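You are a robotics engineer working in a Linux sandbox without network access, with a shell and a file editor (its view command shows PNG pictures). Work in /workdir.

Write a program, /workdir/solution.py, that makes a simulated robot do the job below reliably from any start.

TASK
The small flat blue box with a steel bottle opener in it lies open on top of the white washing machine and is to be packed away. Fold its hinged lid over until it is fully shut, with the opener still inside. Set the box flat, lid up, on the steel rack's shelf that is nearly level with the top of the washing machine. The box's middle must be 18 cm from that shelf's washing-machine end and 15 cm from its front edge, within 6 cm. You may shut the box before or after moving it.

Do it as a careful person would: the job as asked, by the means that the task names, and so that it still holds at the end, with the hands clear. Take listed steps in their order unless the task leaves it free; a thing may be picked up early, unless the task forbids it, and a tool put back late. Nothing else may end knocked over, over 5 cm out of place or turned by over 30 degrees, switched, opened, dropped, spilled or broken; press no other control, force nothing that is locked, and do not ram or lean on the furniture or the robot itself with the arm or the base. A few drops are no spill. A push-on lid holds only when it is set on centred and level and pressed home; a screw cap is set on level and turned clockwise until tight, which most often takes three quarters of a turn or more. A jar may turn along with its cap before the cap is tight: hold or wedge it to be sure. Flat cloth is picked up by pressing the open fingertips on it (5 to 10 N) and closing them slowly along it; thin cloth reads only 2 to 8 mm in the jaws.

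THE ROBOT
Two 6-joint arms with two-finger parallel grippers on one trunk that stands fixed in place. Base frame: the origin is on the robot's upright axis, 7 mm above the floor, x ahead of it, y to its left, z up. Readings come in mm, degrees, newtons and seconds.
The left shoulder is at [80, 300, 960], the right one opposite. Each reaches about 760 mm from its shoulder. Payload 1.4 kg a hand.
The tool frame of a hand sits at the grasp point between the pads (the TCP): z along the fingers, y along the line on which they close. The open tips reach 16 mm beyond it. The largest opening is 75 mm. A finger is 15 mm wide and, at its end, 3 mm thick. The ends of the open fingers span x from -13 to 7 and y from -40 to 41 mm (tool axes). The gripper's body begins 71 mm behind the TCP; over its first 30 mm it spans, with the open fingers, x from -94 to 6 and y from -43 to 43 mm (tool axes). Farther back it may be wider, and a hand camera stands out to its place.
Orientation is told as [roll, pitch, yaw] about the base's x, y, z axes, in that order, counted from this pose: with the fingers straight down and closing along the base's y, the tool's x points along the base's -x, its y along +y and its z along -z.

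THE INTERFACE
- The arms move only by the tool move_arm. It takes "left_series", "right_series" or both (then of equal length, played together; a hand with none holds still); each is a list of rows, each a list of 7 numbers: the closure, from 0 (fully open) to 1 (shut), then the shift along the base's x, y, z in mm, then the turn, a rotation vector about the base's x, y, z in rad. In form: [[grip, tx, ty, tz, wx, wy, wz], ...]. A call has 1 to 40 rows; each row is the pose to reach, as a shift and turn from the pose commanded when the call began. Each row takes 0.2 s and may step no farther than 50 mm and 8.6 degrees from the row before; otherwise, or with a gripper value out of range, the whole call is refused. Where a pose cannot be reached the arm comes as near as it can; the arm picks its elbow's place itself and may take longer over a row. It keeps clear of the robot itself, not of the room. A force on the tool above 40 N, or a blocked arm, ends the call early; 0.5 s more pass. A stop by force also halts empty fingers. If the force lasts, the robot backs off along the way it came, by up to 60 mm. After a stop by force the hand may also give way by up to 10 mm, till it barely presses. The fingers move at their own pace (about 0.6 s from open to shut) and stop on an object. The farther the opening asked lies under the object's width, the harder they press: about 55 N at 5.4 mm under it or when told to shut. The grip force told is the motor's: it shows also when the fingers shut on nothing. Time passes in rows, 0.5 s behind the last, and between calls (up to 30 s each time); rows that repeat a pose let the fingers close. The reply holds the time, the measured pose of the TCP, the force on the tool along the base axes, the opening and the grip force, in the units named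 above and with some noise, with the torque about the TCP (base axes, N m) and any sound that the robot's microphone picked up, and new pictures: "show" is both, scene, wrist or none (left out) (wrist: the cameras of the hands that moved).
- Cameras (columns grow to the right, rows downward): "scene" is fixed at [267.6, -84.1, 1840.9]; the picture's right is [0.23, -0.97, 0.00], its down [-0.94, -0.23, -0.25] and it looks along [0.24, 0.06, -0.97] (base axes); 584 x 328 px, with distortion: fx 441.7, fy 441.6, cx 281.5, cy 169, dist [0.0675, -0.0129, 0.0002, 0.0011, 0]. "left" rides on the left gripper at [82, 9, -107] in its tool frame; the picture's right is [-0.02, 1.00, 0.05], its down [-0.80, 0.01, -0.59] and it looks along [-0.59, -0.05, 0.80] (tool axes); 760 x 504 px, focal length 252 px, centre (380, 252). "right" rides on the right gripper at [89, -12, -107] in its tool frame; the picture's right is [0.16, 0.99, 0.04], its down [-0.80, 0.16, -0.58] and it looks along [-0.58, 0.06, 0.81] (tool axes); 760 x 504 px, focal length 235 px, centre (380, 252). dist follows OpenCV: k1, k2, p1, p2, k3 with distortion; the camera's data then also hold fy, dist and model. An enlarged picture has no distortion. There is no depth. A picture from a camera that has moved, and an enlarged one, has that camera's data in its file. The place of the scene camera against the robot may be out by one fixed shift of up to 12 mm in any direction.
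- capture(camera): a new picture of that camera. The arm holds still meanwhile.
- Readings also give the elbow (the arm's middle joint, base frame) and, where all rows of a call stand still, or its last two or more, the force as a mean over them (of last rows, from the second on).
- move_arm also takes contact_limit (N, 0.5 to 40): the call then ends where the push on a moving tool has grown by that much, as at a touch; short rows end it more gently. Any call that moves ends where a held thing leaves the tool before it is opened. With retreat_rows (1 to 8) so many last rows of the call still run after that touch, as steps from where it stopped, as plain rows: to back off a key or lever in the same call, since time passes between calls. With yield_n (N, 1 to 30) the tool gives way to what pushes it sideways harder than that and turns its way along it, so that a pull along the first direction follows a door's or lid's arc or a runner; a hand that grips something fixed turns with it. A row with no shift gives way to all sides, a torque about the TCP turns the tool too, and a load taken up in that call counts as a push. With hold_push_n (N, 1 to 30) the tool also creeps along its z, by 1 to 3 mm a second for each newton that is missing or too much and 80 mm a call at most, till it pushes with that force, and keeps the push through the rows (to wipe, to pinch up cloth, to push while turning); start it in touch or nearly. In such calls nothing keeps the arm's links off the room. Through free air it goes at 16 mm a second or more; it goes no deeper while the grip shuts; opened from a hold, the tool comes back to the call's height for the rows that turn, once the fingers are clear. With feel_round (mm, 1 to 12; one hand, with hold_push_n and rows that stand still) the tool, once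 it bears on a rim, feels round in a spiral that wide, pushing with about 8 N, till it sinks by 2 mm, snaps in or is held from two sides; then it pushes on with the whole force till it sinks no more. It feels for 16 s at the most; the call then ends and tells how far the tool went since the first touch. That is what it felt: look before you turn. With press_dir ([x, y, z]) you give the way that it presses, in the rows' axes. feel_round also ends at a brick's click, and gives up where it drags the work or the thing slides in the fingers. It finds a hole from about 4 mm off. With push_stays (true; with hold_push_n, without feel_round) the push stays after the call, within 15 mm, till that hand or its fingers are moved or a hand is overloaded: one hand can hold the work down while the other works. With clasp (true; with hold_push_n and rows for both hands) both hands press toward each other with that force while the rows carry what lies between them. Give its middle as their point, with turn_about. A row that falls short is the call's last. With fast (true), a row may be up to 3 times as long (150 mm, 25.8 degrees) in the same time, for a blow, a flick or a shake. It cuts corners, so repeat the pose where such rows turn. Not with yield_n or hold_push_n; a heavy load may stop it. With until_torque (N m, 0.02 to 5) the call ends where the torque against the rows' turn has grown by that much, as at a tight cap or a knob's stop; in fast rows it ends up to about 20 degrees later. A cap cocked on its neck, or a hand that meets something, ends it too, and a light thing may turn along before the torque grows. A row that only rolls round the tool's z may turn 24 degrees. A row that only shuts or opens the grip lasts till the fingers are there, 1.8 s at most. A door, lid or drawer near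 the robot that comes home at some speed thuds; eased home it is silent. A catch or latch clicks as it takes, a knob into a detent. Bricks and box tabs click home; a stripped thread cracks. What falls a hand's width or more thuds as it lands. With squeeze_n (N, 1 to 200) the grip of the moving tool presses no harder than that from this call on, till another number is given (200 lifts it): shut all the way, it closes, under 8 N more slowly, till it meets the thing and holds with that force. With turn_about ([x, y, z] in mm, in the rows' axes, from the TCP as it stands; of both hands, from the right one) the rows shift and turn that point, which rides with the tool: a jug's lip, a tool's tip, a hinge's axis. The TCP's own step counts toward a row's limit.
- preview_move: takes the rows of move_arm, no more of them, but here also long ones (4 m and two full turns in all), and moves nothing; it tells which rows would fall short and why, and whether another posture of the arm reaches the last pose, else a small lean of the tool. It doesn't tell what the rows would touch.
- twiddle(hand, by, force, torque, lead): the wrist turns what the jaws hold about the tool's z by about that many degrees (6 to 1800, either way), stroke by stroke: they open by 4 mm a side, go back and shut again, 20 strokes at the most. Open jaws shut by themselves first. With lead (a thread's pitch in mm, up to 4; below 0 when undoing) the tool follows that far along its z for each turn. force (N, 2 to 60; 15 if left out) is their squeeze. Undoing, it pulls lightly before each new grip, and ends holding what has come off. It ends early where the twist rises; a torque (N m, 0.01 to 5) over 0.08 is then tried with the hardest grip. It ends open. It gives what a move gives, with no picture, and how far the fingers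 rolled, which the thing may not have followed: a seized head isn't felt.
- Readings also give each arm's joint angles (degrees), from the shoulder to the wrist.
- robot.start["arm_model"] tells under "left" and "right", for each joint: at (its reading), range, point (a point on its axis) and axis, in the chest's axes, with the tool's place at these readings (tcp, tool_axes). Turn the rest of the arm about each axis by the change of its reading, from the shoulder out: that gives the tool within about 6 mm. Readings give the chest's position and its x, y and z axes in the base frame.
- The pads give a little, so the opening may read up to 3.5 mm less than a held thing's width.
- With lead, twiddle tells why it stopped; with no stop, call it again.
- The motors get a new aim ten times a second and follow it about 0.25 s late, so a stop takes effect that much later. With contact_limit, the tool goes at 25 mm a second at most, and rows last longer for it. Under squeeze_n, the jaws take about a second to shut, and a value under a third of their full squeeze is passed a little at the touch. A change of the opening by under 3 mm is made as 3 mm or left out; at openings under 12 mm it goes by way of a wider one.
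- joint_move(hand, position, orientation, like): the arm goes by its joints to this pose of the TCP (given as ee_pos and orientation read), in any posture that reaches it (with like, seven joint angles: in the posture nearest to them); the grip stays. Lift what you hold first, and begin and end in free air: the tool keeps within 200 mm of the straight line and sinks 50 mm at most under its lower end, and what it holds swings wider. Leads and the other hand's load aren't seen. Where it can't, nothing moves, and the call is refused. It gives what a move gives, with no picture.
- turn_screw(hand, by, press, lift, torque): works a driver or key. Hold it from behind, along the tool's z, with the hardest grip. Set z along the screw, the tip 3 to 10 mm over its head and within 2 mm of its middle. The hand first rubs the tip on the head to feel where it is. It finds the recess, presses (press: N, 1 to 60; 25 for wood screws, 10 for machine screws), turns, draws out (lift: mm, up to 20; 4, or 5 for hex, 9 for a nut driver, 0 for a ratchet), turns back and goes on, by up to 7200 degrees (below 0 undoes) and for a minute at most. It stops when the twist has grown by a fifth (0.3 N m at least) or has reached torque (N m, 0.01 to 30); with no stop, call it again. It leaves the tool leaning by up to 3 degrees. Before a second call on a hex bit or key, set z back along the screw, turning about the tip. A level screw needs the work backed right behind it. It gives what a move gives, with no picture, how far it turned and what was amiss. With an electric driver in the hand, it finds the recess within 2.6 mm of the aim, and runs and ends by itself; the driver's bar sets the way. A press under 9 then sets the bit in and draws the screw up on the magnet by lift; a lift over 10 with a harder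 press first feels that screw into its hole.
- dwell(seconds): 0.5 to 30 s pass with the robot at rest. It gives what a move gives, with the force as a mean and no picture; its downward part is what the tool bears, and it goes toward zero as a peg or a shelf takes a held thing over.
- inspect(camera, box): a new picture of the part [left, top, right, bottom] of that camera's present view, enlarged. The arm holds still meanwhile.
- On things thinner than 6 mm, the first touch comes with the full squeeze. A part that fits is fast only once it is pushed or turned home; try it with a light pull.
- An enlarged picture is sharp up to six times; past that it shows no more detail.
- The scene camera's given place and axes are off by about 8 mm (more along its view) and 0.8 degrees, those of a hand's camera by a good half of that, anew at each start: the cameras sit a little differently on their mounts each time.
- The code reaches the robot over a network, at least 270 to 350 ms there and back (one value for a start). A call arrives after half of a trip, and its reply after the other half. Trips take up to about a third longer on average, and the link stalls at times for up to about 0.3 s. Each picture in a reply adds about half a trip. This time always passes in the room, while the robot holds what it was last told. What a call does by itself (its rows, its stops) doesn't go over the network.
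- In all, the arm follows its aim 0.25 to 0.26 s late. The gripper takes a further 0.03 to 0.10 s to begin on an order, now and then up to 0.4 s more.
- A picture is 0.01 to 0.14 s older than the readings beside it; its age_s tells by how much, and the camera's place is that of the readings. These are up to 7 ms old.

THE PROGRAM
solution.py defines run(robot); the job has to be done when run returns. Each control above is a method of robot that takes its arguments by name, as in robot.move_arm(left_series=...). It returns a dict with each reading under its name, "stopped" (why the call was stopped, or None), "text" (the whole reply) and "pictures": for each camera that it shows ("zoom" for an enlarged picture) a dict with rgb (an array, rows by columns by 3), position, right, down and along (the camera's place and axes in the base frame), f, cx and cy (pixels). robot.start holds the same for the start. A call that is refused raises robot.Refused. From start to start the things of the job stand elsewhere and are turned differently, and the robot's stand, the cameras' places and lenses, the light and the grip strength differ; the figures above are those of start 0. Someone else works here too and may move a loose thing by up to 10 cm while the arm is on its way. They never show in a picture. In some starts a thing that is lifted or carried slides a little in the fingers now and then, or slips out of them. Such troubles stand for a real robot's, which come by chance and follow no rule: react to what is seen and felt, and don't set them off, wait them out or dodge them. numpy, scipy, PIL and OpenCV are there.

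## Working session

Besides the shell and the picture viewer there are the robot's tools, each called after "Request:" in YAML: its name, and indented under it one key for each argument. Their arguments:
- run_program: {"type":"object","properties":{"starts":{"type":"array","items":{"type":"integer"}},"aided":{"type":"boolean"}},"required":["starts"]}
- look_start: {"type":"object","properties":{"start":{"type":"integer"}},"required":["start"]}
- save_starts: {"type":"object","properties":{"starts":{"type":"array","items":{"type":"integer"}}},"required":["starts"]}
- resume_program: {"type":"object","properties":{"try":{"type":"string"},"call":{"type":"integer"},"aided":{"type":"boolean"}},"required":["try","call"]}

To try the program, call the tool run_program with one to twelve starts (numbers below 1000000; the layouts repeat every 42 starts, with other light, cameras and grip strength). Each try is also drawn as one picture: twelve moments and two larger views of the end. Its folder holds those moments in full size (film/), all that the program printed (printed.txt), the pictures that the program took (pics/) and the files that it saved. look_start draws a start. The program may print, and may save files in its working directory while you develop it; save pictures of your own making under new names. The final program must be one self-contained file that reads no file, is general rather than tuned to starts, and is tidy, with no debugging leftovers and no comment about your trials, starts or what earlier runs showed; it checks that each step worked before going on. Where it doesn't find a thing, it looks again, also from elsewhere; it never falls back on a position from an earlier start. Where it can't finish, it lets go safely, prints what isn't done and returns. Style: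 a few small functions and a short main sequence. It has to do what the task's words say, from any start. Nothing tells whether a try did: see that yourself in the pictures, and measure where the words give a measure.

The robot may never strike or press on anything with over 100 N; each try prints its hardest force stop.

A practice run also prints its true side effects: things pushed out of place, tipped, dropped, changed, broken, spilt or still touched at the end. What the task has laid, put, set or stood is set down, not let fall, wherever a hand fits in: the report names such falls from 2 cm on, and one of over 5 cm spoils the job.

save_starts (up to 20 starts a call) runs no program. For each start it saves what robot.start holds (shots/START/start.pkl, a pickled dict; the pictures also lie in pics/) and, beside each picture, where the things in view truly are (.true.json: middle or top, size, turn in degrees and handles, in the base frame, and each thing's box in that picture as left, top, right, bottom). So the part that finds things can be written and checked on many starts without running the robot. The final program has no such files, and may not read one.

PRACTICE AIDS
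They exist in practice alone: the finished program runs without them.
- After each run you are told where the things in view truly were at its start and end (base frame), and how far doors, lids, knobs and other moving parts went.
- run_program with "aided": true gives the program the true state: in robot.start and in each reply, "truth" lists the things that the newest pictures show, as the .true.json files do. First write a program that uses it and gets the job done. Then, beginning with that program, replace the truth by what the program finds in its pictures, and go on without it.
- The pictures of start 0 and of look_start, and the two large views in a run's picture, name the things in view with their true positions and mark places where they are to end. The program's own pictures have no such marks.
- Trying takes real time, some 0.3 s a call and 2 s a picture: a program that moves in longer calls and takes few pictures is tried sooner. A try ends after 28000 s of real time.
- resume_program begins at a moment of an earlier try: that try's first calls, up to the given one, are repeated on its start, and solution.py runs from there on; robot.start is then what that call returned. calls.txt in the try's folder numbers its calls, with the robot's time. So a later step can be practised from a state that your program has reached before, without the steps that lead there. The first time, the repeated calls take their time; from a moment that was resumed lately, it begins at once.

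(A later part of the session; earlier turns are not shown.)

View /workdir/dev/m1.png

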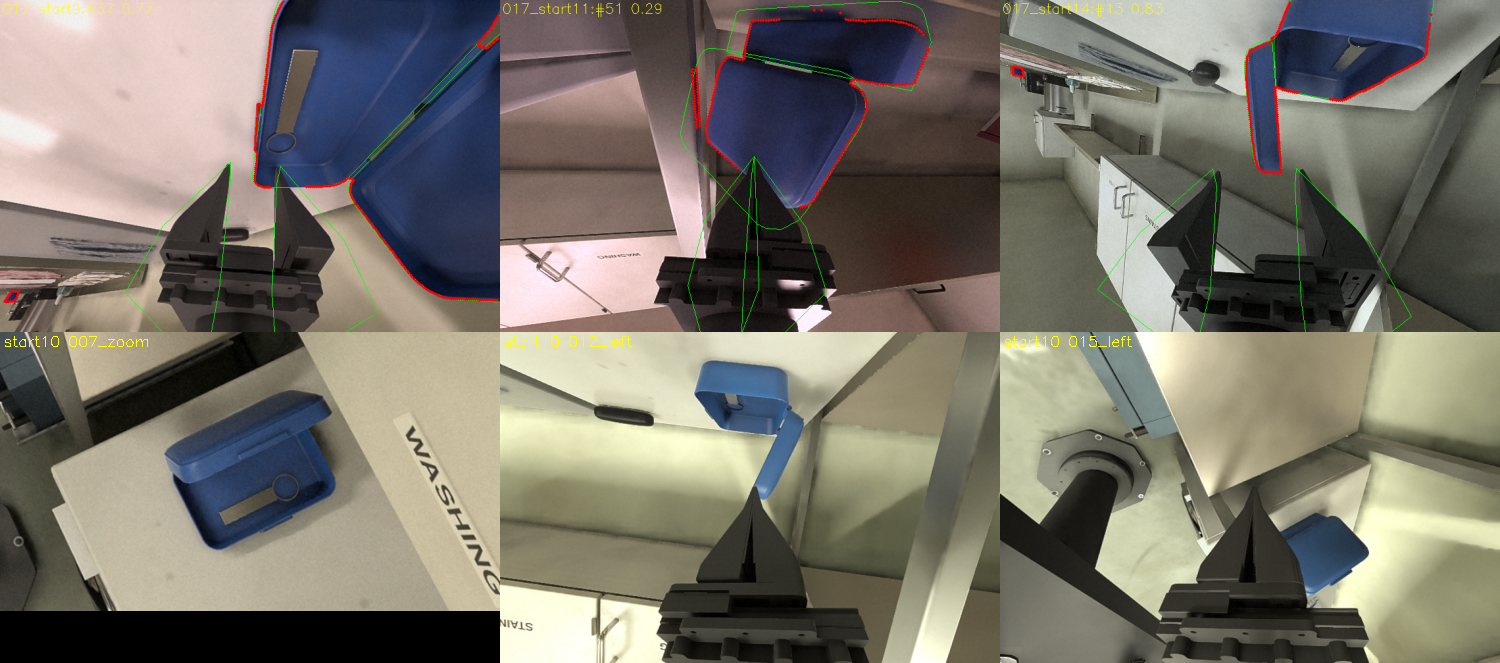

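```bash
cd /workdir/dev && wc -l p*.py && cat p1.py p2.py
```

```text
  122 p1.py
  146 p2.py
  186 p2_old.py
  134 p2b.py
  328 p3.py
  332 p4.py
   45 plog.py
 1293 total
"""Packs the blue box away on the steel rack.

Shut, the box is too thick for the jaws. So it is carried open, past the rack's post, and set
down on the way for a new grip where one grip doesn't reach. On the shelf its lid is folded over
and pressed till the catch clicks. The robot looks at the box before every step.

Lengths are in mm and angles in degrees. Poses are 4 x 4 matrices in the base frame. Most
functions take whole arrays of poses or of joint angles.
"""
import itertools
from contextlib import suppress
from dataclasses import dataclass, replace
from operator import attrgetter, itemgetter

import cv2
import numpy as np
from numpy.linalg import inv, norm
from scipy.ndimage import map_coordinates
from scipy.optimize import least_squares, minimize
from scipy.sparse.csgraph import dijkstra
from scipy.spatial.transform import Rotation

X, Y, Z = 0, 1, 2
RNG = np.random.default_rng(0)

# The furniture as blocks (two opposite corners) in the room's frame, whose origin is the shelf's
# front corner at the washing machine's end, with x toward the wall and y along the shelf.
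MACHINE_TOP, MACHINE_SEAM = 70, 45
FURNITURE = np.array([
    [[0, -30, -770], [30, 0, 1000]],                # the rack's front post
    [[0, 0, -37], [500, 1880, 0]],                  # the shelf
    [[-52, -680, -770], [500, -80, MACHINE_TOP]],   # the washing machine
    [[0, 0, 546], [500, 1880, 583]],                # the shelf above
    [[199, -1270, 525], [500, -98, 1250]]], float)  # the wall cupboard
OBSTACLES = np.array([
    [[-12, -42, -770], [42, 12, 1000]],             # the front post, with room to spare
    *FURNITURE[1:],
    [[458, -42, -770], [512, 12, 1000]],            # the rear post
    [[500, -1300, -770], [600, 1880, 1250]],        # the wall
    [[-95, -680, -770], [-52, -100, 30]],           # the machine's controls
    [[60, -1300, -770], [500, -435, 125]],          # what lies on the machine's far side
    [[0, 600, 0], [508, 1880, 300]]], float)        # what stands farther along the shelf
POST = FURNITURE[0, :, :2].mean(0)
SHELF_HEIGHT = 780                                  # roughly; where the search for it begins
GOAL = np.array([150., 180 - 25, 0])                # the shelf's end is in line with its posts

# The box at size 1, from the middle of its underside, with x along the hinge and y toward it.
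HALF_LENGTH, HALF_WIDTH, RIM, TOP, CORNER = 102, 67, 42, 72, 26
HINGE = np.array([0, 69, 43.3])
WIDE_OPEN = 105


class Setback(Exception):
    """A step has not worked."""


# ---------------------------------------------------------------- geometry

def turn(axis, angle):
    i, j = (axis + 1) % 3, (axis + 2) % 3
    pose = np.tile(np.eye(4), np.shape(angle) + (1, 1))
    pose[..., i, i] = pose[..., j, j] = np.cos(np.radians(angle))
    pose[..., j, i] = np.sin(np.radians(angle))
    pose[..., i, j] = -pose[..., j, i]
    return pose


def shift(x, y, z):
    pose = np.tile(np.eye(4), np.broadcast(x, y, z).shape + (1, 1))
    pose[..., X, 3], pose[..., Y, 3], pose[..., Z, 3] = x, y, z
    return pose


def about(point, rotation):
    return shift(*point) @ rotation @ shift(*-point)


def apply(pose, points):
    return points @ np.swapaxes(pose[..., :3, :3], -1, -2) + pose[..., None, :3, 3]


def level(place):
    """The level pose of a place (x, y, z, yaw)."""
    x, y, z, yaw = np.moveaxis(np.asarray(place, float), -1, 0)
    return shift(x, y, z) @ turn(Z, yaw)


def place_of(pose):
    return np.r_[pose[:3, 3], np.degrees(np.arctan2(pose[Y, X], pose[X, X]))]


def grid(*values):
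    return np.array(list(itertools.product(*map(np.atleast_1d, values))), float)


def along(path, shares, scale=1):
    """The points at these shares of a path's length."""
    lengths = np.r_[0, np.cumsum(norm(np.diff(path / scale, axis=0), axis=1) + 1e-9)]
    return np.transpose([np.interp(shares, lengths / lengths[-1], column) for column in path.T])


def wrap(angle):
    return (angle + 180) % 360 - 180


@dataclass
class Box:
    pose: np.ndarray
    size: float
    lid: float

    def lid_pose(self):
        """The frame that turns with the lid and is the box's own when it is shut."""
        return self.pose @ about(HINGE * self.size, turn(X, -self.lid))

    def points(self, of_base, of_lid):
        return apply(self.pose, of_base * self.size), apply(self.lid_pose(), of_lid * self.size)

    def is_like(self, other):
        return norm((self.pose - other.pose) * [100, 0, 0, 1]) < 30 and abs(self.lid - other.lid) < 12


# ---------------------------------------------------------------- seeing

def shot(reply, camera):
    """A camera's picture, with how far its data may be off: by shifts, and by turns about a pivot."""
    picture = reply["pictures"][camera]
    if camera not in SIDES:
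        return {**picture, "errors": np.repeat([9, 0.6], 3), "pivot": picture["position"], "fingers": []}
    tool, pad = tool_pose(camera, joints_of(camera, reply)), reply[camera + "_gripper_width"] / 2
    finger = np.r_[grid((-13, 7), pad, 16), grid((-75, 5), (pad, pad + 28), (-50, -80))]
    return {**picture, "errors": np.repeat([7, 2.5], 3), "pivot": tool[:3, 3],
            "fingers": [apply(tool, finger * [1, sign, 1]) for sign in (-1, 1)]}


def project(picture, points):
    """The pixels at which points show."""
    x, y, depth = ((points - picture["position"]) @ picture[a] for a in ("right", "down", "along"))
    x, y = x / np.maximum(depth, 1), y / np.maximum(depth, 1)
    k1, k2 = picture.get("dist", (0, 0))[:2]
    r2 = np.minimum(x * x + y * y, 2)
    scale = picture["f"] * (1 + k1 * r2 + k2 * r2 * r2)
    return np.stack([picture["cx"] + scale * x, picture["cy"] + scale * y], -1)


def rays(picture, pixels):
    sideways = (pixels - [picture["cx"], picture["cy"]]) / picture["f"]
    return sideways @ np.array([picture["right"], picture["down"]]) + picture["along"]


def camera_error(picture, shares):
    """How things seem moved where a camera is off by these shares of its errors."""
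    x, y, z, roll, pitch, yaw = picture["errors"] * shares
    return shift(x, y, z) @ about(picture["pivot"], turn(X, roll) @ turn(Y, pitch) @ turn(Z, yaw))


def furniture_marks():
    """Points on the furniture, each with what shows there: an edge along x, y or z, or else
    something light (+) or dark (-)."""
    marks = [grid(range(-45, 60, 20), range(-670, -80, 45), MACHINE_TOP, 0, 0, 0, 0.5),
             grid(range(-45, 400, 25), (-120, -100, -88), MACHINE_TOP, 0, 0, 0, 0.5),
             grid(range(-45, 400, 25), (-72, -60, -45), MACHINE_TOP, 0, 0, 0, -0.5),
             grid(-52, range(-670, -80, 20), MACHINE_SEAM, 0, 1, 0, 0)]
    for block, axis in itertools.product(FURNITURE, (X, Y, Z)):
        spans = [np.arange(*block[:, a], 20) if a == axis else block[:, a] for a in (X, Y, Z)]
        marks.append(grid(*spans, *np.eye(4)[axis]))
    marks = np.concatenate(marks)
    return marks[((marks[:, :3] > [-99, -700, -400]) & (marks[:, :3] < [520, 1000, 700])).all(1)]


MARKS = furniture_marks()


def marks_in_view(eye):
    """The marks on outlines and tops that the furniture leaves in view from a place in the room."""
    points = MARKS[:, None, None, :3]
    ends = (FURNITURE + [[0.01], [-0.01]] - points) / (eye - points + 1e-6)
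    behind = np.where(np.isin(points[..., 0, Z], (0, MACHINE_SEAM, MACHINE_TOP)), 0, -0.01)
    return MARKS[(ends.min(2).max(-1).clip(behind) >= ends.max(2).min(-1).clip(None, 1)).all(1)]


class View:
    """What a picture shows of the furniture."""

    def __init__(self, picture):
        on_hand = bool(picture["fingers"])
        self.picture, self.slack = picture, 2 if on_hand else 1
        grey = cv2.GaussianBlur(np.log(np.float32(picture["rgb"]).mean(-1) + 15), (0, 0), 0.8)
        down, right = np.gradient(grey)
        off = np.arctan2(down, right) - np.radians(np.arange(0, 181, 15), dtype="f")[:, None, None]
        edges = np.tanh(np.sqrt(np.hypot(down, right) / 0.08)) * (np.sin(off) ** 16 - 0.2)
        light = np.tanh((grey - np.percentile(grey, 88) + 0.4) / 0.3) * (not on_hand)
        self.sharp, self.soft = (np.array([cv2.GaussianBlur(m, (0, 0), blur) for m in (*edges, light)])
                                 for blur in (0.7, 10 if on_hand else 3.5))

    def pixels(self, marks, rooms):
        """Where marks show, and how far and which way a millimetre of their edge runs."""
        pixels = project(self.picture, apply(rooms, marks[:, :3]))
        return pixels, project(self.picture, apply(rooms, marks[:, :3] + marks[:, 3:6])) - pixels

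    @staticmethod
    def evidence(maps, marks, pixels, run):
        """How well the picture bears out each mark."""
        layer = np.where(marks[:, 6], 13, np.degrees(np.arctan2(run[..., 1], run[..., 0])) % 180 / 15)
        length = np.minimum(3 * norm(run, axis=-1), 1.5) * (1 + (marks[:, Z] == MACHINE_TOP))
        found = map_coordinates(maps, np.broadcast_arrays(layer, pixels[..., 1], pixels[..., 0]), order=1)
        return (marks[:, 6] + length) * found

    def scores(self, rooms, rough=False):
        maps, every = (self.soft, 3) if rough else (self.sharp, 1)
        eyes, scores = apply(inv(rooms), self.picture["position"][None])[:, 0], np.zeros(len(rooms))
        for cell in np.unique(eyes // 80, axis=0):
            near = (eyes // 80 == cell).all(1)
            marks = marks_in_view(eyes[near].mean(0))[::every]
            scores[near] = self.evidence(maps, marks, *self.pixels(marks, rooms[near])).sum(-1)
        return scores

    def nearest_edges(self, room, reach):
        """Pairs the room's edges with the picture's. Gives a function: their offsets for a room."""
        marks = marks_in_view(apply(inv(room), self.picture["position"]))
        marks = marks[marks[:, 6] == 0]
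        pixels, run = self.pixels(marks, room)
        along = run / (norm(run, axis=1, keepdims=True) + 1e-9)
        across, steps = along[:, ::-1] * [1, -1], np.arange(-reach, reach + 0.1, 1 / 3)[:, None]
        pixels = pixels + self.slack * steps[..., None] * across
        found = np.mean([self.evidence(self.sharp, marks, pixels + k * along, run) for k in range(-4, 5, 2)], 0)
        found *= np.exp(-(steps / reach) ** 2 / 2)
        clear = np.flatnonzero(found.max(0) > 0.15)
        points, pixels, across = marks[clear, :3], pixels[found.argmax(0)[clear], clear], across[clear]
        return lambda room: ((project(self.picture, apply(room, points)) - pixels) * across).sum(1) / self.slack


def fit_room(views, guess):
    """Moves the room, and each camera within its errors, till the edges meet.
    Gives a score, the room's frame and the scene camera's error."""
    def poses(x):
        room = level(place_of(guess) * [1, 1, 0, 1] + [0, 0, SHELF_HEIGHT, 0] + x[:4] * [99, 99, 10, 9])
        return room, [camera_error(view.picture, e) for view, e in zip(views, x[4:].reshape(-1, 6))]

    def costs(x, reach, edges):
        room, errors = poses(x)
        off = np.concatenate([offsets(error @ room) for offsets, error in zip(edges, errors)])
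        return np.r_[off / np.hypot(1, 3 * off / reach), (2 + reach / 2) * x]

    x = np.zeros(4 + 6 * len(views))
    room, errors = poses(x)
    for reach in (14, 11, 8, 6, 4, 3):
        edges = [view.nearest_edges(error @ room, reach) for view, error in zip(views, errors)]
        x = least_squares(costs, x, args=(reach, edges), max_nfev=5).x
        room, errors = poses(x)
    score = sum(view.scores(error @ room[None])[0] for view, error in zip(views, errors))
    return score - x @ x, room, errors[0]


def find_room(reply):
    """Gives the room's frame and the scene camera's error."""
    views = [View(shot(reply, name)) for name in ("scene", "left", "right")]
    stands = level(grid(range(-700, -200, 20), range(-400, 250, 20), -SHELF_HEIGHT, range(-66, 67, 3)))
    rooms = inv(stands[(apply(stands, grid(100, (-400, 400), 0))[..., X] < 0).all(-1)])
    scores, fits = sum(view.slack ** 1.5 * view.scores(rooms, rough=True) for view in views), []
    for _ in range(5):
        room = rooms[scores.argmax()]
        scores[norm((rooms - room) * [400, 0, 0, 1], axis=(1, 2)) < 35] = -np.inf
        fits.append(fit_room(views, room))
    for _ in range(12):
        room = max(fits, key=itemgetter(0))[1]
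        fits.append(fit_room(views, room @ level(RNG.normal(0, [8, 8, 0, 2]))))
    return max(fits, key=itemgetter(0)), [round(f[0]) for f in fits], views
```

```bash
cd /workdir/dev && cat p2b.py
```

```text
def blue_outline(picture, room):
    """The sharp edges of the deep blue patches over the washing machine and the shelf."""
    colour = np.log(cv2.GaussianBlur(np.float32(picture["rgb"]), (0, 0), 0.8) + 10)
    blue = colour[..., 2] - colour[..., :2].mean(-1)
    blue -= np.median(blue[blue < np.percentile(blue, 25) + 0.15])
    mask = cv2.dilate(np.uint8(cv2.blur(blue, (3, 3)) > 0.43), np.ones((9, 9))) * (blue > 0.3)
    count, labels, stats, middles = cv2.connectedComponentsWithStats(
        cv2.morphologyEx(mask, cv2.MORPH_OPEN, np.ones((3, 3))))
    spots = apply(inv(room), picture["position"] + rays(picture, middles) * np.arange(150, 1500, 20)[:, None, None])
    wanted = (stats[:, cv2.CC_STAT_AREA] > 150) & (abs(spots - [220, -50, 130]) < [300, 600, 130]).all(-1).any(0)
    if not wanted[1:].any():
        raise Setback("the box is not in view")
    mask = np.uint8(wanted[labels] & (labels > 0))
    pixels = np.concatenate(cv2.findContours(mask, cv2.RETR_EXTERNAL, cv2.CHAIN_APPROX_NONE)[0])
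    pixels = pixels[((pixels > 1) & (pixels < np.array(mask.shape[::-1]) - 2)).all(-1)]
    step = cv2.morphologyEx(blue, cv2.MORPH_GRADIENT, np.ones((5, 5)))[pixels[:, 1], pixels[:, 0]]
    pixels = pixels[step > np.percentile(step, 80) / 3]
    return pixels[::len(pixels) // 300 + 1].astype(float)


def shell(*rings):
    """Points on a tray with round corners; each ring is its inset and its height."""
    angles = np.radians(grid((0, 90, 180, 270), np.linspace(1, 89, 5)).sum(1))
    out = np.c_[np.cos(angles), np.sin(angles)]
    centres = np.sign(out) * [HALF_LENGTH - CORNER, HALF_WIDTH - CORNER]
    loops = [np.c_[centres + out * (CORNER - inset), 0 * angles + z] for inset, z in rings]
    return np.concatenate([along(np.r_[loop, loop[:1]], np.arange(64) / 64) for loop in loops])


SHELLS = shell((10, 0), (8, 2), (0, RIM)), shell((0, RIM + 1), (0, 58), (4, 68), (14, TOP))


class Outline:
    """What a picture shows of the box."""

    def __init__(self, picture, room):
        self.picture, self.pixels = picture, blue_outline(picture, room)
        self.pixels = self.pixels[self.outside(picture["fingers"]) > 8]
        if len(self.pixels) < 30:
            raise Setback("the box is hidden")

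    def middle(self, height):
        """Where the ray through the outline's middle comes down to a height."""
        eye, ray = self.picture["position"], rays(self.picture, self.pixels.mean(0))
        return eye + ray * (height - eye[Z]) / min(ray[Z], -0.01)

    def outside(self, solids):
        """By how many pixels each pixel lies outside the silhouette of convex solids."""
        distance = np.full(len(self.pixels), 999.)
        for points in solids:
            points = points[(points - self.picture["position"]) @ self.picture["along"] > 15]
            if len(points) > 9:
                hull = project(self.picture, points)
                hull = hull[cv2.convexHull(np.float32(hull), returnPoints=False)[:, 0]]
                normals = (np.roll(hull, -1, 0) - hull)[:, ::-1] * [1, -1]
                normals /= norm(normals, axis=1, keepdims=True)
                distance = np.minimum(distance, (self.pixels @ normals.T - (normals * hull).sum(1)).max(1))
        return distance

    def offsets(self, box):
        """How far each pixel lies outside the box's silhouette, roughly in mm."""
        scale = norm(box.pose[:3, 3] - self.picture["position"]) / self.picture["f"]
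        return (self.outside(box.points(*SHELLS)) + 0.6) * min(1.5, scale)

    def misfit(self, box):
        return np.sqrt(abs(self.offsets(box))).mean()


@dataclass
class Sighting:
    box: Box
    error: np.ndarray   # the last camera's
    match: float        # the share of the blue outlines that lies on the box's
    stray: float        # the share that lies well outside it

    @property
    def score(self):
        return self.match - self.stray


def fit_box(outlines, guess, spread):
    """Fits the box to outlines. spread: how far x, y, z, yaw, size and lid may be from the guess."""
    def sight(x):
        change = x[:6] * spread
        box = Box(level(place_of(guess.pose) + change[:4]), guess.size + change[4], guess.lid + change[5])
        errors = [camera_error(o.picture, e) for o, e in zip(outlines, x[6:].reshape(-1, 6))]
        offsets = [o.offsets(replace(box, pose=error @ box.pose)) for o, error in zip(outlines, errors)]
        return box, errors[-1], np.concatenate(offsets)

    def costs(x, reach):
        off = sight(x)[2]
        return np.r_[off / np.hypot(1, off / np.where(off > 0, reach, reach / 3)), (2 + reach / 4) * x]

    x = np.zeros(6 + 6 * len(outlines))
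    for reach in (40, 12, 4):
        x = least_squares(costs, x, args=(reach,), max_nfev=8, ftol=3e-3).x
    box, error, off = sight(x)
    return Sighting(box, error, np.mean(abs(off) < 2), np.mean(off > 9))


def best_sighting(outlines, guesses):
    """The best fit from these guesses, and its lead over all that are unlike it."""
    fits = [fit_box(outlines, guess, [99, 99, 4, 30, 0.05, 3]) for guess in guesses]
    best = max(fits, key=attrgetter("score"))
    return best, best.score - max([fit.score for fit in fits if not fit.box.is_like(best.box)], default=0)


def search_box(outlines, room, last):
    """Finds the box wherever it stands and however it is turned. Shut, it looks alike from both
    sides, so then its hinge is taken to face as it did when last seen."""
    guesses = []
    for height, lid, yaw in grid((0, MACHINE_TOP), (2, 75, WIDE_OPEN), range(0, 360, 15)):
        box = Box(level([0, 0, room[Z, 3] + height, yaw]), 1.03, lid)
        middle = np.concatenate(box.points(*SHELLS)).mean(0)
        boxes = [replace(box, pose=shift(*o.middle(middle[Z]) - middle) @ box.pose) for o in outlines]
        supported = ((inv(room) @ boxes[0].pose)[Y, 3] + 40) * (1 if height else -1) < 30
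        if supported and (lid > 2 or last and last.pose[:, Y] @ box.pose[:, Y] > 0):
            guesses.append((sum(o.misfit(b) for o, b in zip(outlines, boxes)), boxes[0]))
    guesses.sort(key=itemgetter(0))
    return best_sighting(outlines, [guess for _, guess in guesses[:12]])


def track_box(outline, last):
    """Finds the box where it was last, or else within a hand's breadth of that."""
    spread = np.array([12, 12, 3, 4, 0.002, 2])
    sighting = fit_box([outline], last, spread)
    if sighting.score > 0.75:
        return sighting
    moves = level(grid(range(-105, 106, 35), range(-105, 106, 35), 0, (-20, 0, 20)))
    guesses = sorted((replace(last, pose=last.pose @ move) for move in moves), key=outline.misfit)
    moved = max((fit_box([outline], guess, spread * [3, 3, 1, 3, 1, 1]) for guess in guesses[:5]), key=attrgetter("score"))
    return moved if moved.score > sighting.score + 0.1 else sighting
```

```bash
cd /workdir/dev && cat p3.py
```

```text
# ---------------------------------------------------------------- the arms and their elbow room

SIDES = {"left": 1, "right": -1}
TCP = np.array([44, 0, 166.3])
LIMITS = np.array([[-148, -88, 24, -88, -88, -118], [148, 118, 175, 88, 88, 118]])
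STIFFNESS = np.array([80, 80, 80, 20, 10, 10])      # of the joints, N m per rad
PARKED = np.array([100, -10, 120, 60, 0, 0])        # for the left arm
TRUNK = np.array([                                  # as the left arm has it
    [[-70, -420, 0], [180, 420, 893]],              # the plate that bears the arms
    [[-60, -30, 0], [0, 30, 1600]],                 # the neck
    [[-120, -130, 1420], [80, 130, 1700]],          # the head
    [[-60, -700, 0], [130, -200, 1350]]], float)    # the other arm, parked

# Balls (x, y, z, radius) that fill the upper arm, the forearm, the wrist and the hand.
LINK_BALLS = [
    np.linspace([0, 0, 60, 48], [0, 0, 264, 48], 4),
    np.r_[[[-50, 0, 25, 48]], np.linspace([-60, 0, 70, 36], [-60, 0, 210, 33], 4)],
    np.array([[0, 18, 0, 36], [0, -18, 0, 36], [-35, 0, 35, 34], [-66, 0, 74, 38]]),
    np.r_[grid(-44, 0, (-175, -125), 36), grid((-76, -44, -12), (-30, 30), -85, 24),
          [[94, 0, -116, 28], [50, 0, -114, 14], [20, 0, -114, 14]]]]


def finger_balls(opening):
    return np.concatenate([grid(x, (-opening / 2 - r, opening / 2 + r), z, r)
                           for x, z, r in ((-5, 2, 1), ((-5, -35), -25, 6), ((-12, -38, -64), -55, 13))])


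def joints_of(side, reply):
    first, second, _, *others = reply[side + "_joint angles"]
    return (np.r_[first, second, others] - [0, 0, 0, 0, 90, 0]) * np.where([1, 0, 0, 0, 1, 1], -SIDES[side], 1)


def links(side, joints):
    q = np.moveaxis(joints, -1, 0)
    upper = shift(60, 300 * SIDES[side], 960) @ turn(Z, q[0]) @ shift(20, 0, 0) @ turn(Y, q[1])
    fore = upper @ shift(0, 0, 264) @ turn(Y, q[2])
    wrist = fore @ shift(-60, 0, 245) @ turn(Y, q[3])
    return upper, fore, wrist, wrist @ shift(0, 0, 74) @ turn(X, q[4]) @ turn(Z, q[5]) @ shift(*TCP)


def tool_pose(side, joints):
    return links(side, joints)[-1]


def joints_for(side, tool):
    """The joint angles for a pose of the tool; nan where it is too far."""
    x, y, z = np.moveaxis((tool @ shift(*-TCP))[..., :3, 3] - [60, 300 * SIDES[side], 960], -1, 0)
    yaw = np.arctan2(y, x)
    tool = turn(Z, -np.degrees(yaw)) @ tool
    pitch = np.arctan2(tool[..., X, Z], tool[..., Z, Z])
    out, up = np.hypot(x, y) - 20 - 74 * np.sin(pitch), z - 74 * np.cos(pitch)
    upper, fore = 264, np.hypot(60, 245)
    cosine = (out ** 2 + up ** 2 - upper ** 2 - fore ** 2) / (2 * upper * fore)
    bend = np.arccos(np.where(abs(cosine) < 1, cosine, np.nan))
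    shoulder = np.arctan2(out, up) - np.arctan2(fore * np.sin(bend), upper + fore * cosine)
    elbow = bend + np.arctan2(60, 245)
    roll, twist = -np.arcsin(tool[..., Y, Z].clip(-1, 1)), np.arctan2(tool[..., Y, X], tool[..., Y, Y])
    return wrap(np.degrees(np.stack([yaw, shoulder, elbow, pitch - shoulder - elbow, roll, twist], -1)))


def corner_distance(*gaps):
    """The distance from a solid, given the distances from its faces."""
    gaps = np.array(gaps)
    return norm(gaps.clip(0), axis=0) + gaps.max(0).clip(None, 0)


def block_distance(points, blocks):
    points = np.float32(np.moveaxis(points, -1, 0)).copy()
    return np.min([corner_distance(*(np.maximum(a - p, p - b) for p, a, b in zip(points, *block)))
                   for block in np.float32(blocks)], 0)


def box_distance(points, box, hollow=False):
    """The distance from the box's two trays, the base and the lid; below 0 inside them."""
    nearest = np.inf
    for pose, floor in ((box.pose, 0), (box.lid_pose(), TOP)):
        x, y, z = np.moveaxis(apply(inv(pose), points) / box.size, -1, 0)
        out = corner_distance(abs(x) - HALF_LENGTH + CORNER, abs(y) - HALF_WIDTH + CORNER) - CORNER
        beyond = abs(z - (floor + RIM) / 2) - abs(floor - RIM) / 2
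        walls = np.minimum(np.hypot(out, beyond.clip(0)), np.hypot(out.clip(0), z - floor))
        nearest = np.minimum(nearest, walls if hollow else corner_distance(out, beyond))
    return nearest * box.size


def nearness(gap):
    """1 at a touch, 0.3 at 10 mm and 0.03 at 45 mm."""
    return (1 + gap.clip(0) / 20) ** -3 - gap.clip(None, 0) / 7


def arm_risk(room, side, joints, opening, box=None):
    """How near postures come to touching anything, to a joint's stop, or to having the wrist right
    above the shoulder, where the arm could spin round. From 1 on they won't do."""
    margin = np.minimum(joints - LIMITS[0], LIMITS[1] - joints) * [2, 2, 1, 2, 2, 2]
    risk, valid = np.full(joints.shape[:-1], 99.), (margin > -10).all(-1)
    frames = links(side, joints[valid])
    balls = LINK_BALLS + [finger_balls(opening)]
    centres = np.concatenate([apply(frames[min(i, 3)], b[:, :3]) for i, b in enumerate(balls)], -2)
    gap = np.minimum(block_distance(apply(inv(room), centres), OBSTACLES),
                     block_distance(centres * [1, SIDES[side], 1], TRUNK))
    own = block_distance(apply(inv(frames[0]), centres[:, 11:]), [[[-50, -50, -70], [50, 50, 264]]])
    gap[:, 11:] = np.minimum(gap[:, 11:], own)
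    if box:
        gap = np.minimum(gap, box_distance(centres, box))
    ahead = 20 + np.sin(np.radians(joints[valid][:, 1:4].cumsum(1) - [0, 14, 0])) @ [264, 252, 74]
    gaps = np.c_[gap - np.concatenate(balls)[:, 3], margin[valid], ahead - 60]
    risk[valid] = norm(nearness(gaps), axis=-1)
    return risk


def box_risk(room, box):
    """How near a box, or each of an array of them, comes to touching the furniture or the robot."""
    points = np.concatenate(box.points(*(shell[::5] for shell in SHELLS)), -2)
    gap = np.minimum(block_distance(apply(inv(room), points), OBSTACLES), block_distance(points, TRUNK))
    post = box_distance(apply(room, grid(*POST, range(0, 400, 25))), box) - 21
    return nearness(np.minimum(gap.min(-1) - 8, post.min(-1) - 25))


# ---------------------------------------------------------------- planning

LIFT = 40           # how high the box is carried
STANDOFF = 65       # how far from its work a hand stops to look
FALLS_SHUT = 50     # an angle from which the lid sinks by itself
STAYS_OPEN = 92     # and one from which it can't
FINGERTIPS = np.array([-3, 0, 16])


@dataclass
class Grasp:
    on_lid: bool
    point: tuple        # on the box at size 1
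    axes: np.ndarray    # the tool's

    @property
    def opening(self):
        return 75 if self.on_lid else 44

    def tool(self, box, back=0):
        """The tool's pose at the box, or drawn back from it."""
        frame = box.lid_pose() if self.on_lid else box.pose
        return frame @ shift(*np.multiply(self.point, box.size)) @ self.axes @ shift(0, 0, -back)

    def fits(self, box):
        balls = np.r_[LINK_BALLS[-1], finger_balls(self.opening)]
        centres = apply(self.tool(box), balls[:, :3])
        gaps = np.minimum(box_distance(centres, box, hollow=True), centres[:, Z] - box.pose[Z, 3])
        return (gaps > balls[:, 3] + 8).all()


def all_grasps():
    """Pinches of the base's sloping walls, and grips across the lid's thickness."""
    walls = [(False, (x, -64, 28), turn(X, 187)) for x in (-55, 55)]
    walls += [(False, (99 * s, y, 28), turn(Z, 90 * s) @ turn(X, 187)) for s, y in grid((-1, 1), (-25, 5))]
    edges = [(True, (x, y, 57), turn(Z, way) @ turn(X, -90))
             for s in (-1, 1) for x, y, way in ((50 * s, -42, 0), (70 * s, -35, 45 * s), (77 * s, -15, 90 * s))]
    return [Grasp(on_lid, point, axes @ turn(Y, pitch) @ turn(Z, flip)) for on_lid, point, axes in walls + edges
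            for pitch, flip in grid((-20, 0, 20) if on_lid else (-45, -35, -20, 0, 20, 35, 45), (0, 180))]


def lifted(box):
    return Box(shift(0, 0, LIFT) @ box.pose, box.size, WIDE_OPEN)


def left_of_post(room, side, joints, box):
    """Whether the arm passes left of the post on its way to the box."""
    chain = np.array([(inv(room) @ frame)[..., :2, 3] for frame in (*links(side, joints), box.pose)])
    chain = (chain - POST) @ [1, 1j]
    return np.angle(chain[1:] * chain[:-1].conj()).sum(0) < 0


@dataclass
class Stroke:
    risk: float
    side: str
    tools: np.ndarray


def plan_stroke(room, boxes, points, tip=FINGERTIPS):
    """The best way to lead a tip, given in the shut hand's frame, through points while the box is
    as in boxes. points has a row for each stage and a column for each choice."""
    pitch, roll, twist = grid(range(90, 181, 15), range(-60, 61, 30), range(-90, 91, 30)).T
    strokes = []
    for side, sign in SIDES.items():
        x, y, _ = points[0].mean(0) - [60, 300 * sign, 0]
        axes = turn(Z, np.degrees(np.arctan2(y, x))) @ turn(Y, pitch) @ turn(X, roll) @ turn(Z, twist)
        tools = (shift(*points.transpose(2, 0, 1))[:, :, None] @ axes @ shift(*-tip)).reshape(len(boxes), -1, 4, 4)
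        paths = joints_for(side, tools)
        risk = np.max([arm_risk(room, side, joints, 0, box) for joints, box in zip(paths, boxes)], 0)
        best = np.argmin(risk + 0.2 * tools[0, :, Z, Z])
        strokes.append(Stroke(risk[best], side, tools[:, best]))
    return min(strokes, key=attrgetter("risk"))


def plan_swing(room, box, angle):
    """A stroke that pushes the lid over to an angle, from which it goes on by its own weight."""
    lead, y, z = (20, -36, TOP) if angle < box.lid else (-18, -45, RIM)
    angles = np.linspace(box.lid + lead, angle, 4)
    points = [apply(replace(box, lid=a).lid_pose(), grid((-60, 0, 60), y, z) * box.size) for a in angles]
    return plan_stroke(room, [replace(box, lid=a - lead) for a in angles], np.array(points))


def plan_press(room, box):
    """A stroke down to just above the folded lid, by its catch."""
    points = [apply(box.pose, grid((-30, 0, 30), -42, TOP + above) * box.size) for above in (STANDOFF, 15)]
    return plan_stroke(room, [replace(box, lid=0)] * 2, np.array(points))


def shutting_risk(room, box):
    return max(plan_swing(room, box, FALLS_SHUT).risk, plan_press(room, box).risk)


def shortest_way(nodes, risk_of, spread):
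    """The cheapest chain of straight moves from the first node to the second."""
    lengths = norm((nodes - nodes[:, None]) / spread, axis=-1)
    a, b = np.nonzero(np.triu(lengths <= np.sort(lengths)[:, :10].max(1), 1) | (np.arange(len(nodes)) < 2))
    costs = np.zeros_like(lengths)
    costs[a, b] = lengths[a, b] * (1 + 20 * risk_of(np.linspace(nodes[a], nodes[b], 16)).mean(0)) + 1e-3
    after, chain = dijkstra(costs, directed=False, indices=1, return_predecessors=True)[1], [0]
    while chain[-1] != 1:
        chain.append(after[chain[-1]])
    return nodes[chain]


def relaxed(path, risk_of, spread):
    """The path pulled taut and away from all that it comes near."""
    def whole(x):
        return np.r_[path[:1], x.reshape(-1, len(spread)) * spread, path[-1:]]

    def cost(x):
        steps = np.diff(whole(x) / spread, axis=0)
        risk = 3 * risk_of(whole(x)[1:-1, None] + 1e-3 * np.r_[[0 * spread], np.diag(spread)])
        slope = (risk[:, 1:] - risk[:, :1]) / 1e-3 - 2 * tension * np.diff(steps, axis=0)
        return tension * (steps ** 2).sum() + risk[:, 0].sum(), slope.ravel()

    tension = 4 * len(path) / (1 + norm(np.diff(path / spread, axis=0), axis=1).sum()) ** 1.5
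    x = (path[1:-1] / spread).ravel()
    return whole(minimize(cost, x, jac=True, method="L-BFGS-B", options={"maxfun": 80}).x)


def find_route(start, end, risk_of, spread):
    """A clear path between two postures or places; spread is how far each coordinate may stray."""
    ends, spread = np.array([start, end]), np.array(spread, float)
    for count in (0, 40, 150, 400):
        nodes = np.linspace(start, end, 8 * count) + RNG.normal(size=(8 * count, len(spread))) * spread
        nodes = RNG.permutation(nodes[risk_of(nodes) < 0.5])[:count]
        path = along(shortest_way(np.r_[ends, nodes], risk_of, spread), np.linspace(0, 1, 40), spread)
        path = relaxed(path, risk_of, spread)
        risk = risk_of(np.linspace(path[:-1], path[1:], 4)).max(0)
        at_the_ends = np.maximum(np.minimum.accumulate(risk), np.minimum.accumulate(risk[::-1])[::-1])
        if (risk < np.maximum(0.2 + count / 1000, at_the_ends + 0.1)).all():
            return path
    raise Setback("there is no clear way for the arm")


def plan_carry(room, side, grasp, box, target):
    """Postures that carry the box, level, from above where it stands to above its target."""
    def carried(places):
        boxes = Box(level(places), box.size, WIDE_OPEN)
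        return boxes, joints_for(side, grasp.tool(boxes))

    def risk_of(places):
        boxes, joints = carried(places)
        return arm_risk(room, side, joints, 20) + box_risk(room, boxes)

    ends = np.array([place_of(lifted(b).pose) for b in (box, target)])
    held = inv(grasp.tool(lifted(box))) @ lifted(box).pose
    direct = tool_pose(side, np.linspace(*carried(ends)[1], 20)) @ held
    ends[:, 3] = np.unwrap([place_of(pose)[3] for pose in direct], period=360)[[0, -1]]
    return carried(find_route(*ends, risk_of, [130, 100, 40, 30]))[1]


@dataclass
class Leg:
    cost: float     # with all that follows
    side: str
    grasp: Grasp
    target: Box
    path: np.ndarray = None


class Transfers:
    """For each place where the box can stand, what it takes to get it from there to the goal.
    A leg of the way is made with one hand and one grasp. A hold is that hand and grasp, with the
    arm passing either right or left of the post."""

    def __init__(self, room, size):
        yaws = range(-180, 180, 15)
        goals = grid(GOAL[X] + [0, -15, 15], GOAL[Y] + [0, -15, 15], 0, yaws)
        places = np.r_[goals, grid(range(70, 400, 45), range(70, 300, 45), 0, yaws),
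                       grid(range(30, 400, 45), range(-330, -149, 45), MACHINE_TOP, yaws)]
        self.room, self.boxes = room, Box(room @ level(places), size, WIDE_OPEN)
        self.grips = [(side, grasp) for side in SIDES for grasp in all_grasps()
                      if grasp.fits(Box(np.eye(4), size, WIDE_OPEN))]
        self.effort = np.array([1 + 0.4 * grasp.on_lid + np.where(np.eye(2), 0, self.round_the_post(side))
                                for side, grasp in self.grips])
        self.risks = self.risks_at(self.boxes) + box_risk(room, lifted(self.boxes))
        self.risks[self.risks >= 1] = np.inf
        shutting = [shutting_risk(room, Box(pose, size, WIDE_OPEN)) for pose in self.boxes.pose[:len(yaws)]]
        self.to_go = np.full(len(places), np.inf)
        self.to_go[:len(goals)] = np.resize(shutting, len(goals)) + norm(goals[:, :3] - GOAL, axis=1) / 80
        self.to_go[self.to_go >= 1] = np.inf
        for _ in range(3):
            onward = (self.effort + (self.risks + self.to_go).min(-1)[:, None]).min(-1)
            self.to_go = np.minimum(self.to_go, (self.risks + onward[..., None]).min((0, 1)))

    def round_the_post(self, side):
        """The extra cost of carrying the box round the front of the post."""
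        return 0.8 if norm(self.room[:2, 3] - [60, 300 * SIDES[side]]) > 400 else np.inf

    def risks_at(self, box):
        """For each hold, the risk of taking up or setting down the box."""
        risks = []
        for side, grasp in self.grips:
            joints = joints_for(side, np.array([grasp.tool(box), grasp.tool(box, STANDOFF), grasp.tool(lifted(box))]))
            risk = arm_risk(self.room, side, joints, grasp.opening).max(0)
            left = left_of_post(self.room, side, joints[0], box)
            risks.append([np.where(left, np.inf, risk), np.where(left, risk, np.inf)])
        return np.array(risks)

    def next_legs(self, box):
        """The legs that can begin where the box stands, the best first."""
        legs = []
        for (side, grasp), taking, effort, setting in zip(self.grips, self.risks_at(box), self.effort, self.risks):
            if taking.min() < 1.2 and grasp.fits(box) and (grasp.on_lid or box.lid > STAYS_OPEN):
                for costs in taking.min() + effort[taking.argmin(), :, None] + setting + self.to_go:
                    target = replace(self.boxes, pose=self.boxes.pose[costs.argmin()])
                    legs.append(Leg(costs.min(), side, grasp, target))
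        return sorted((leg for leg in legs if leg.cost < np.inf), key=attrgetter("cost"))
```

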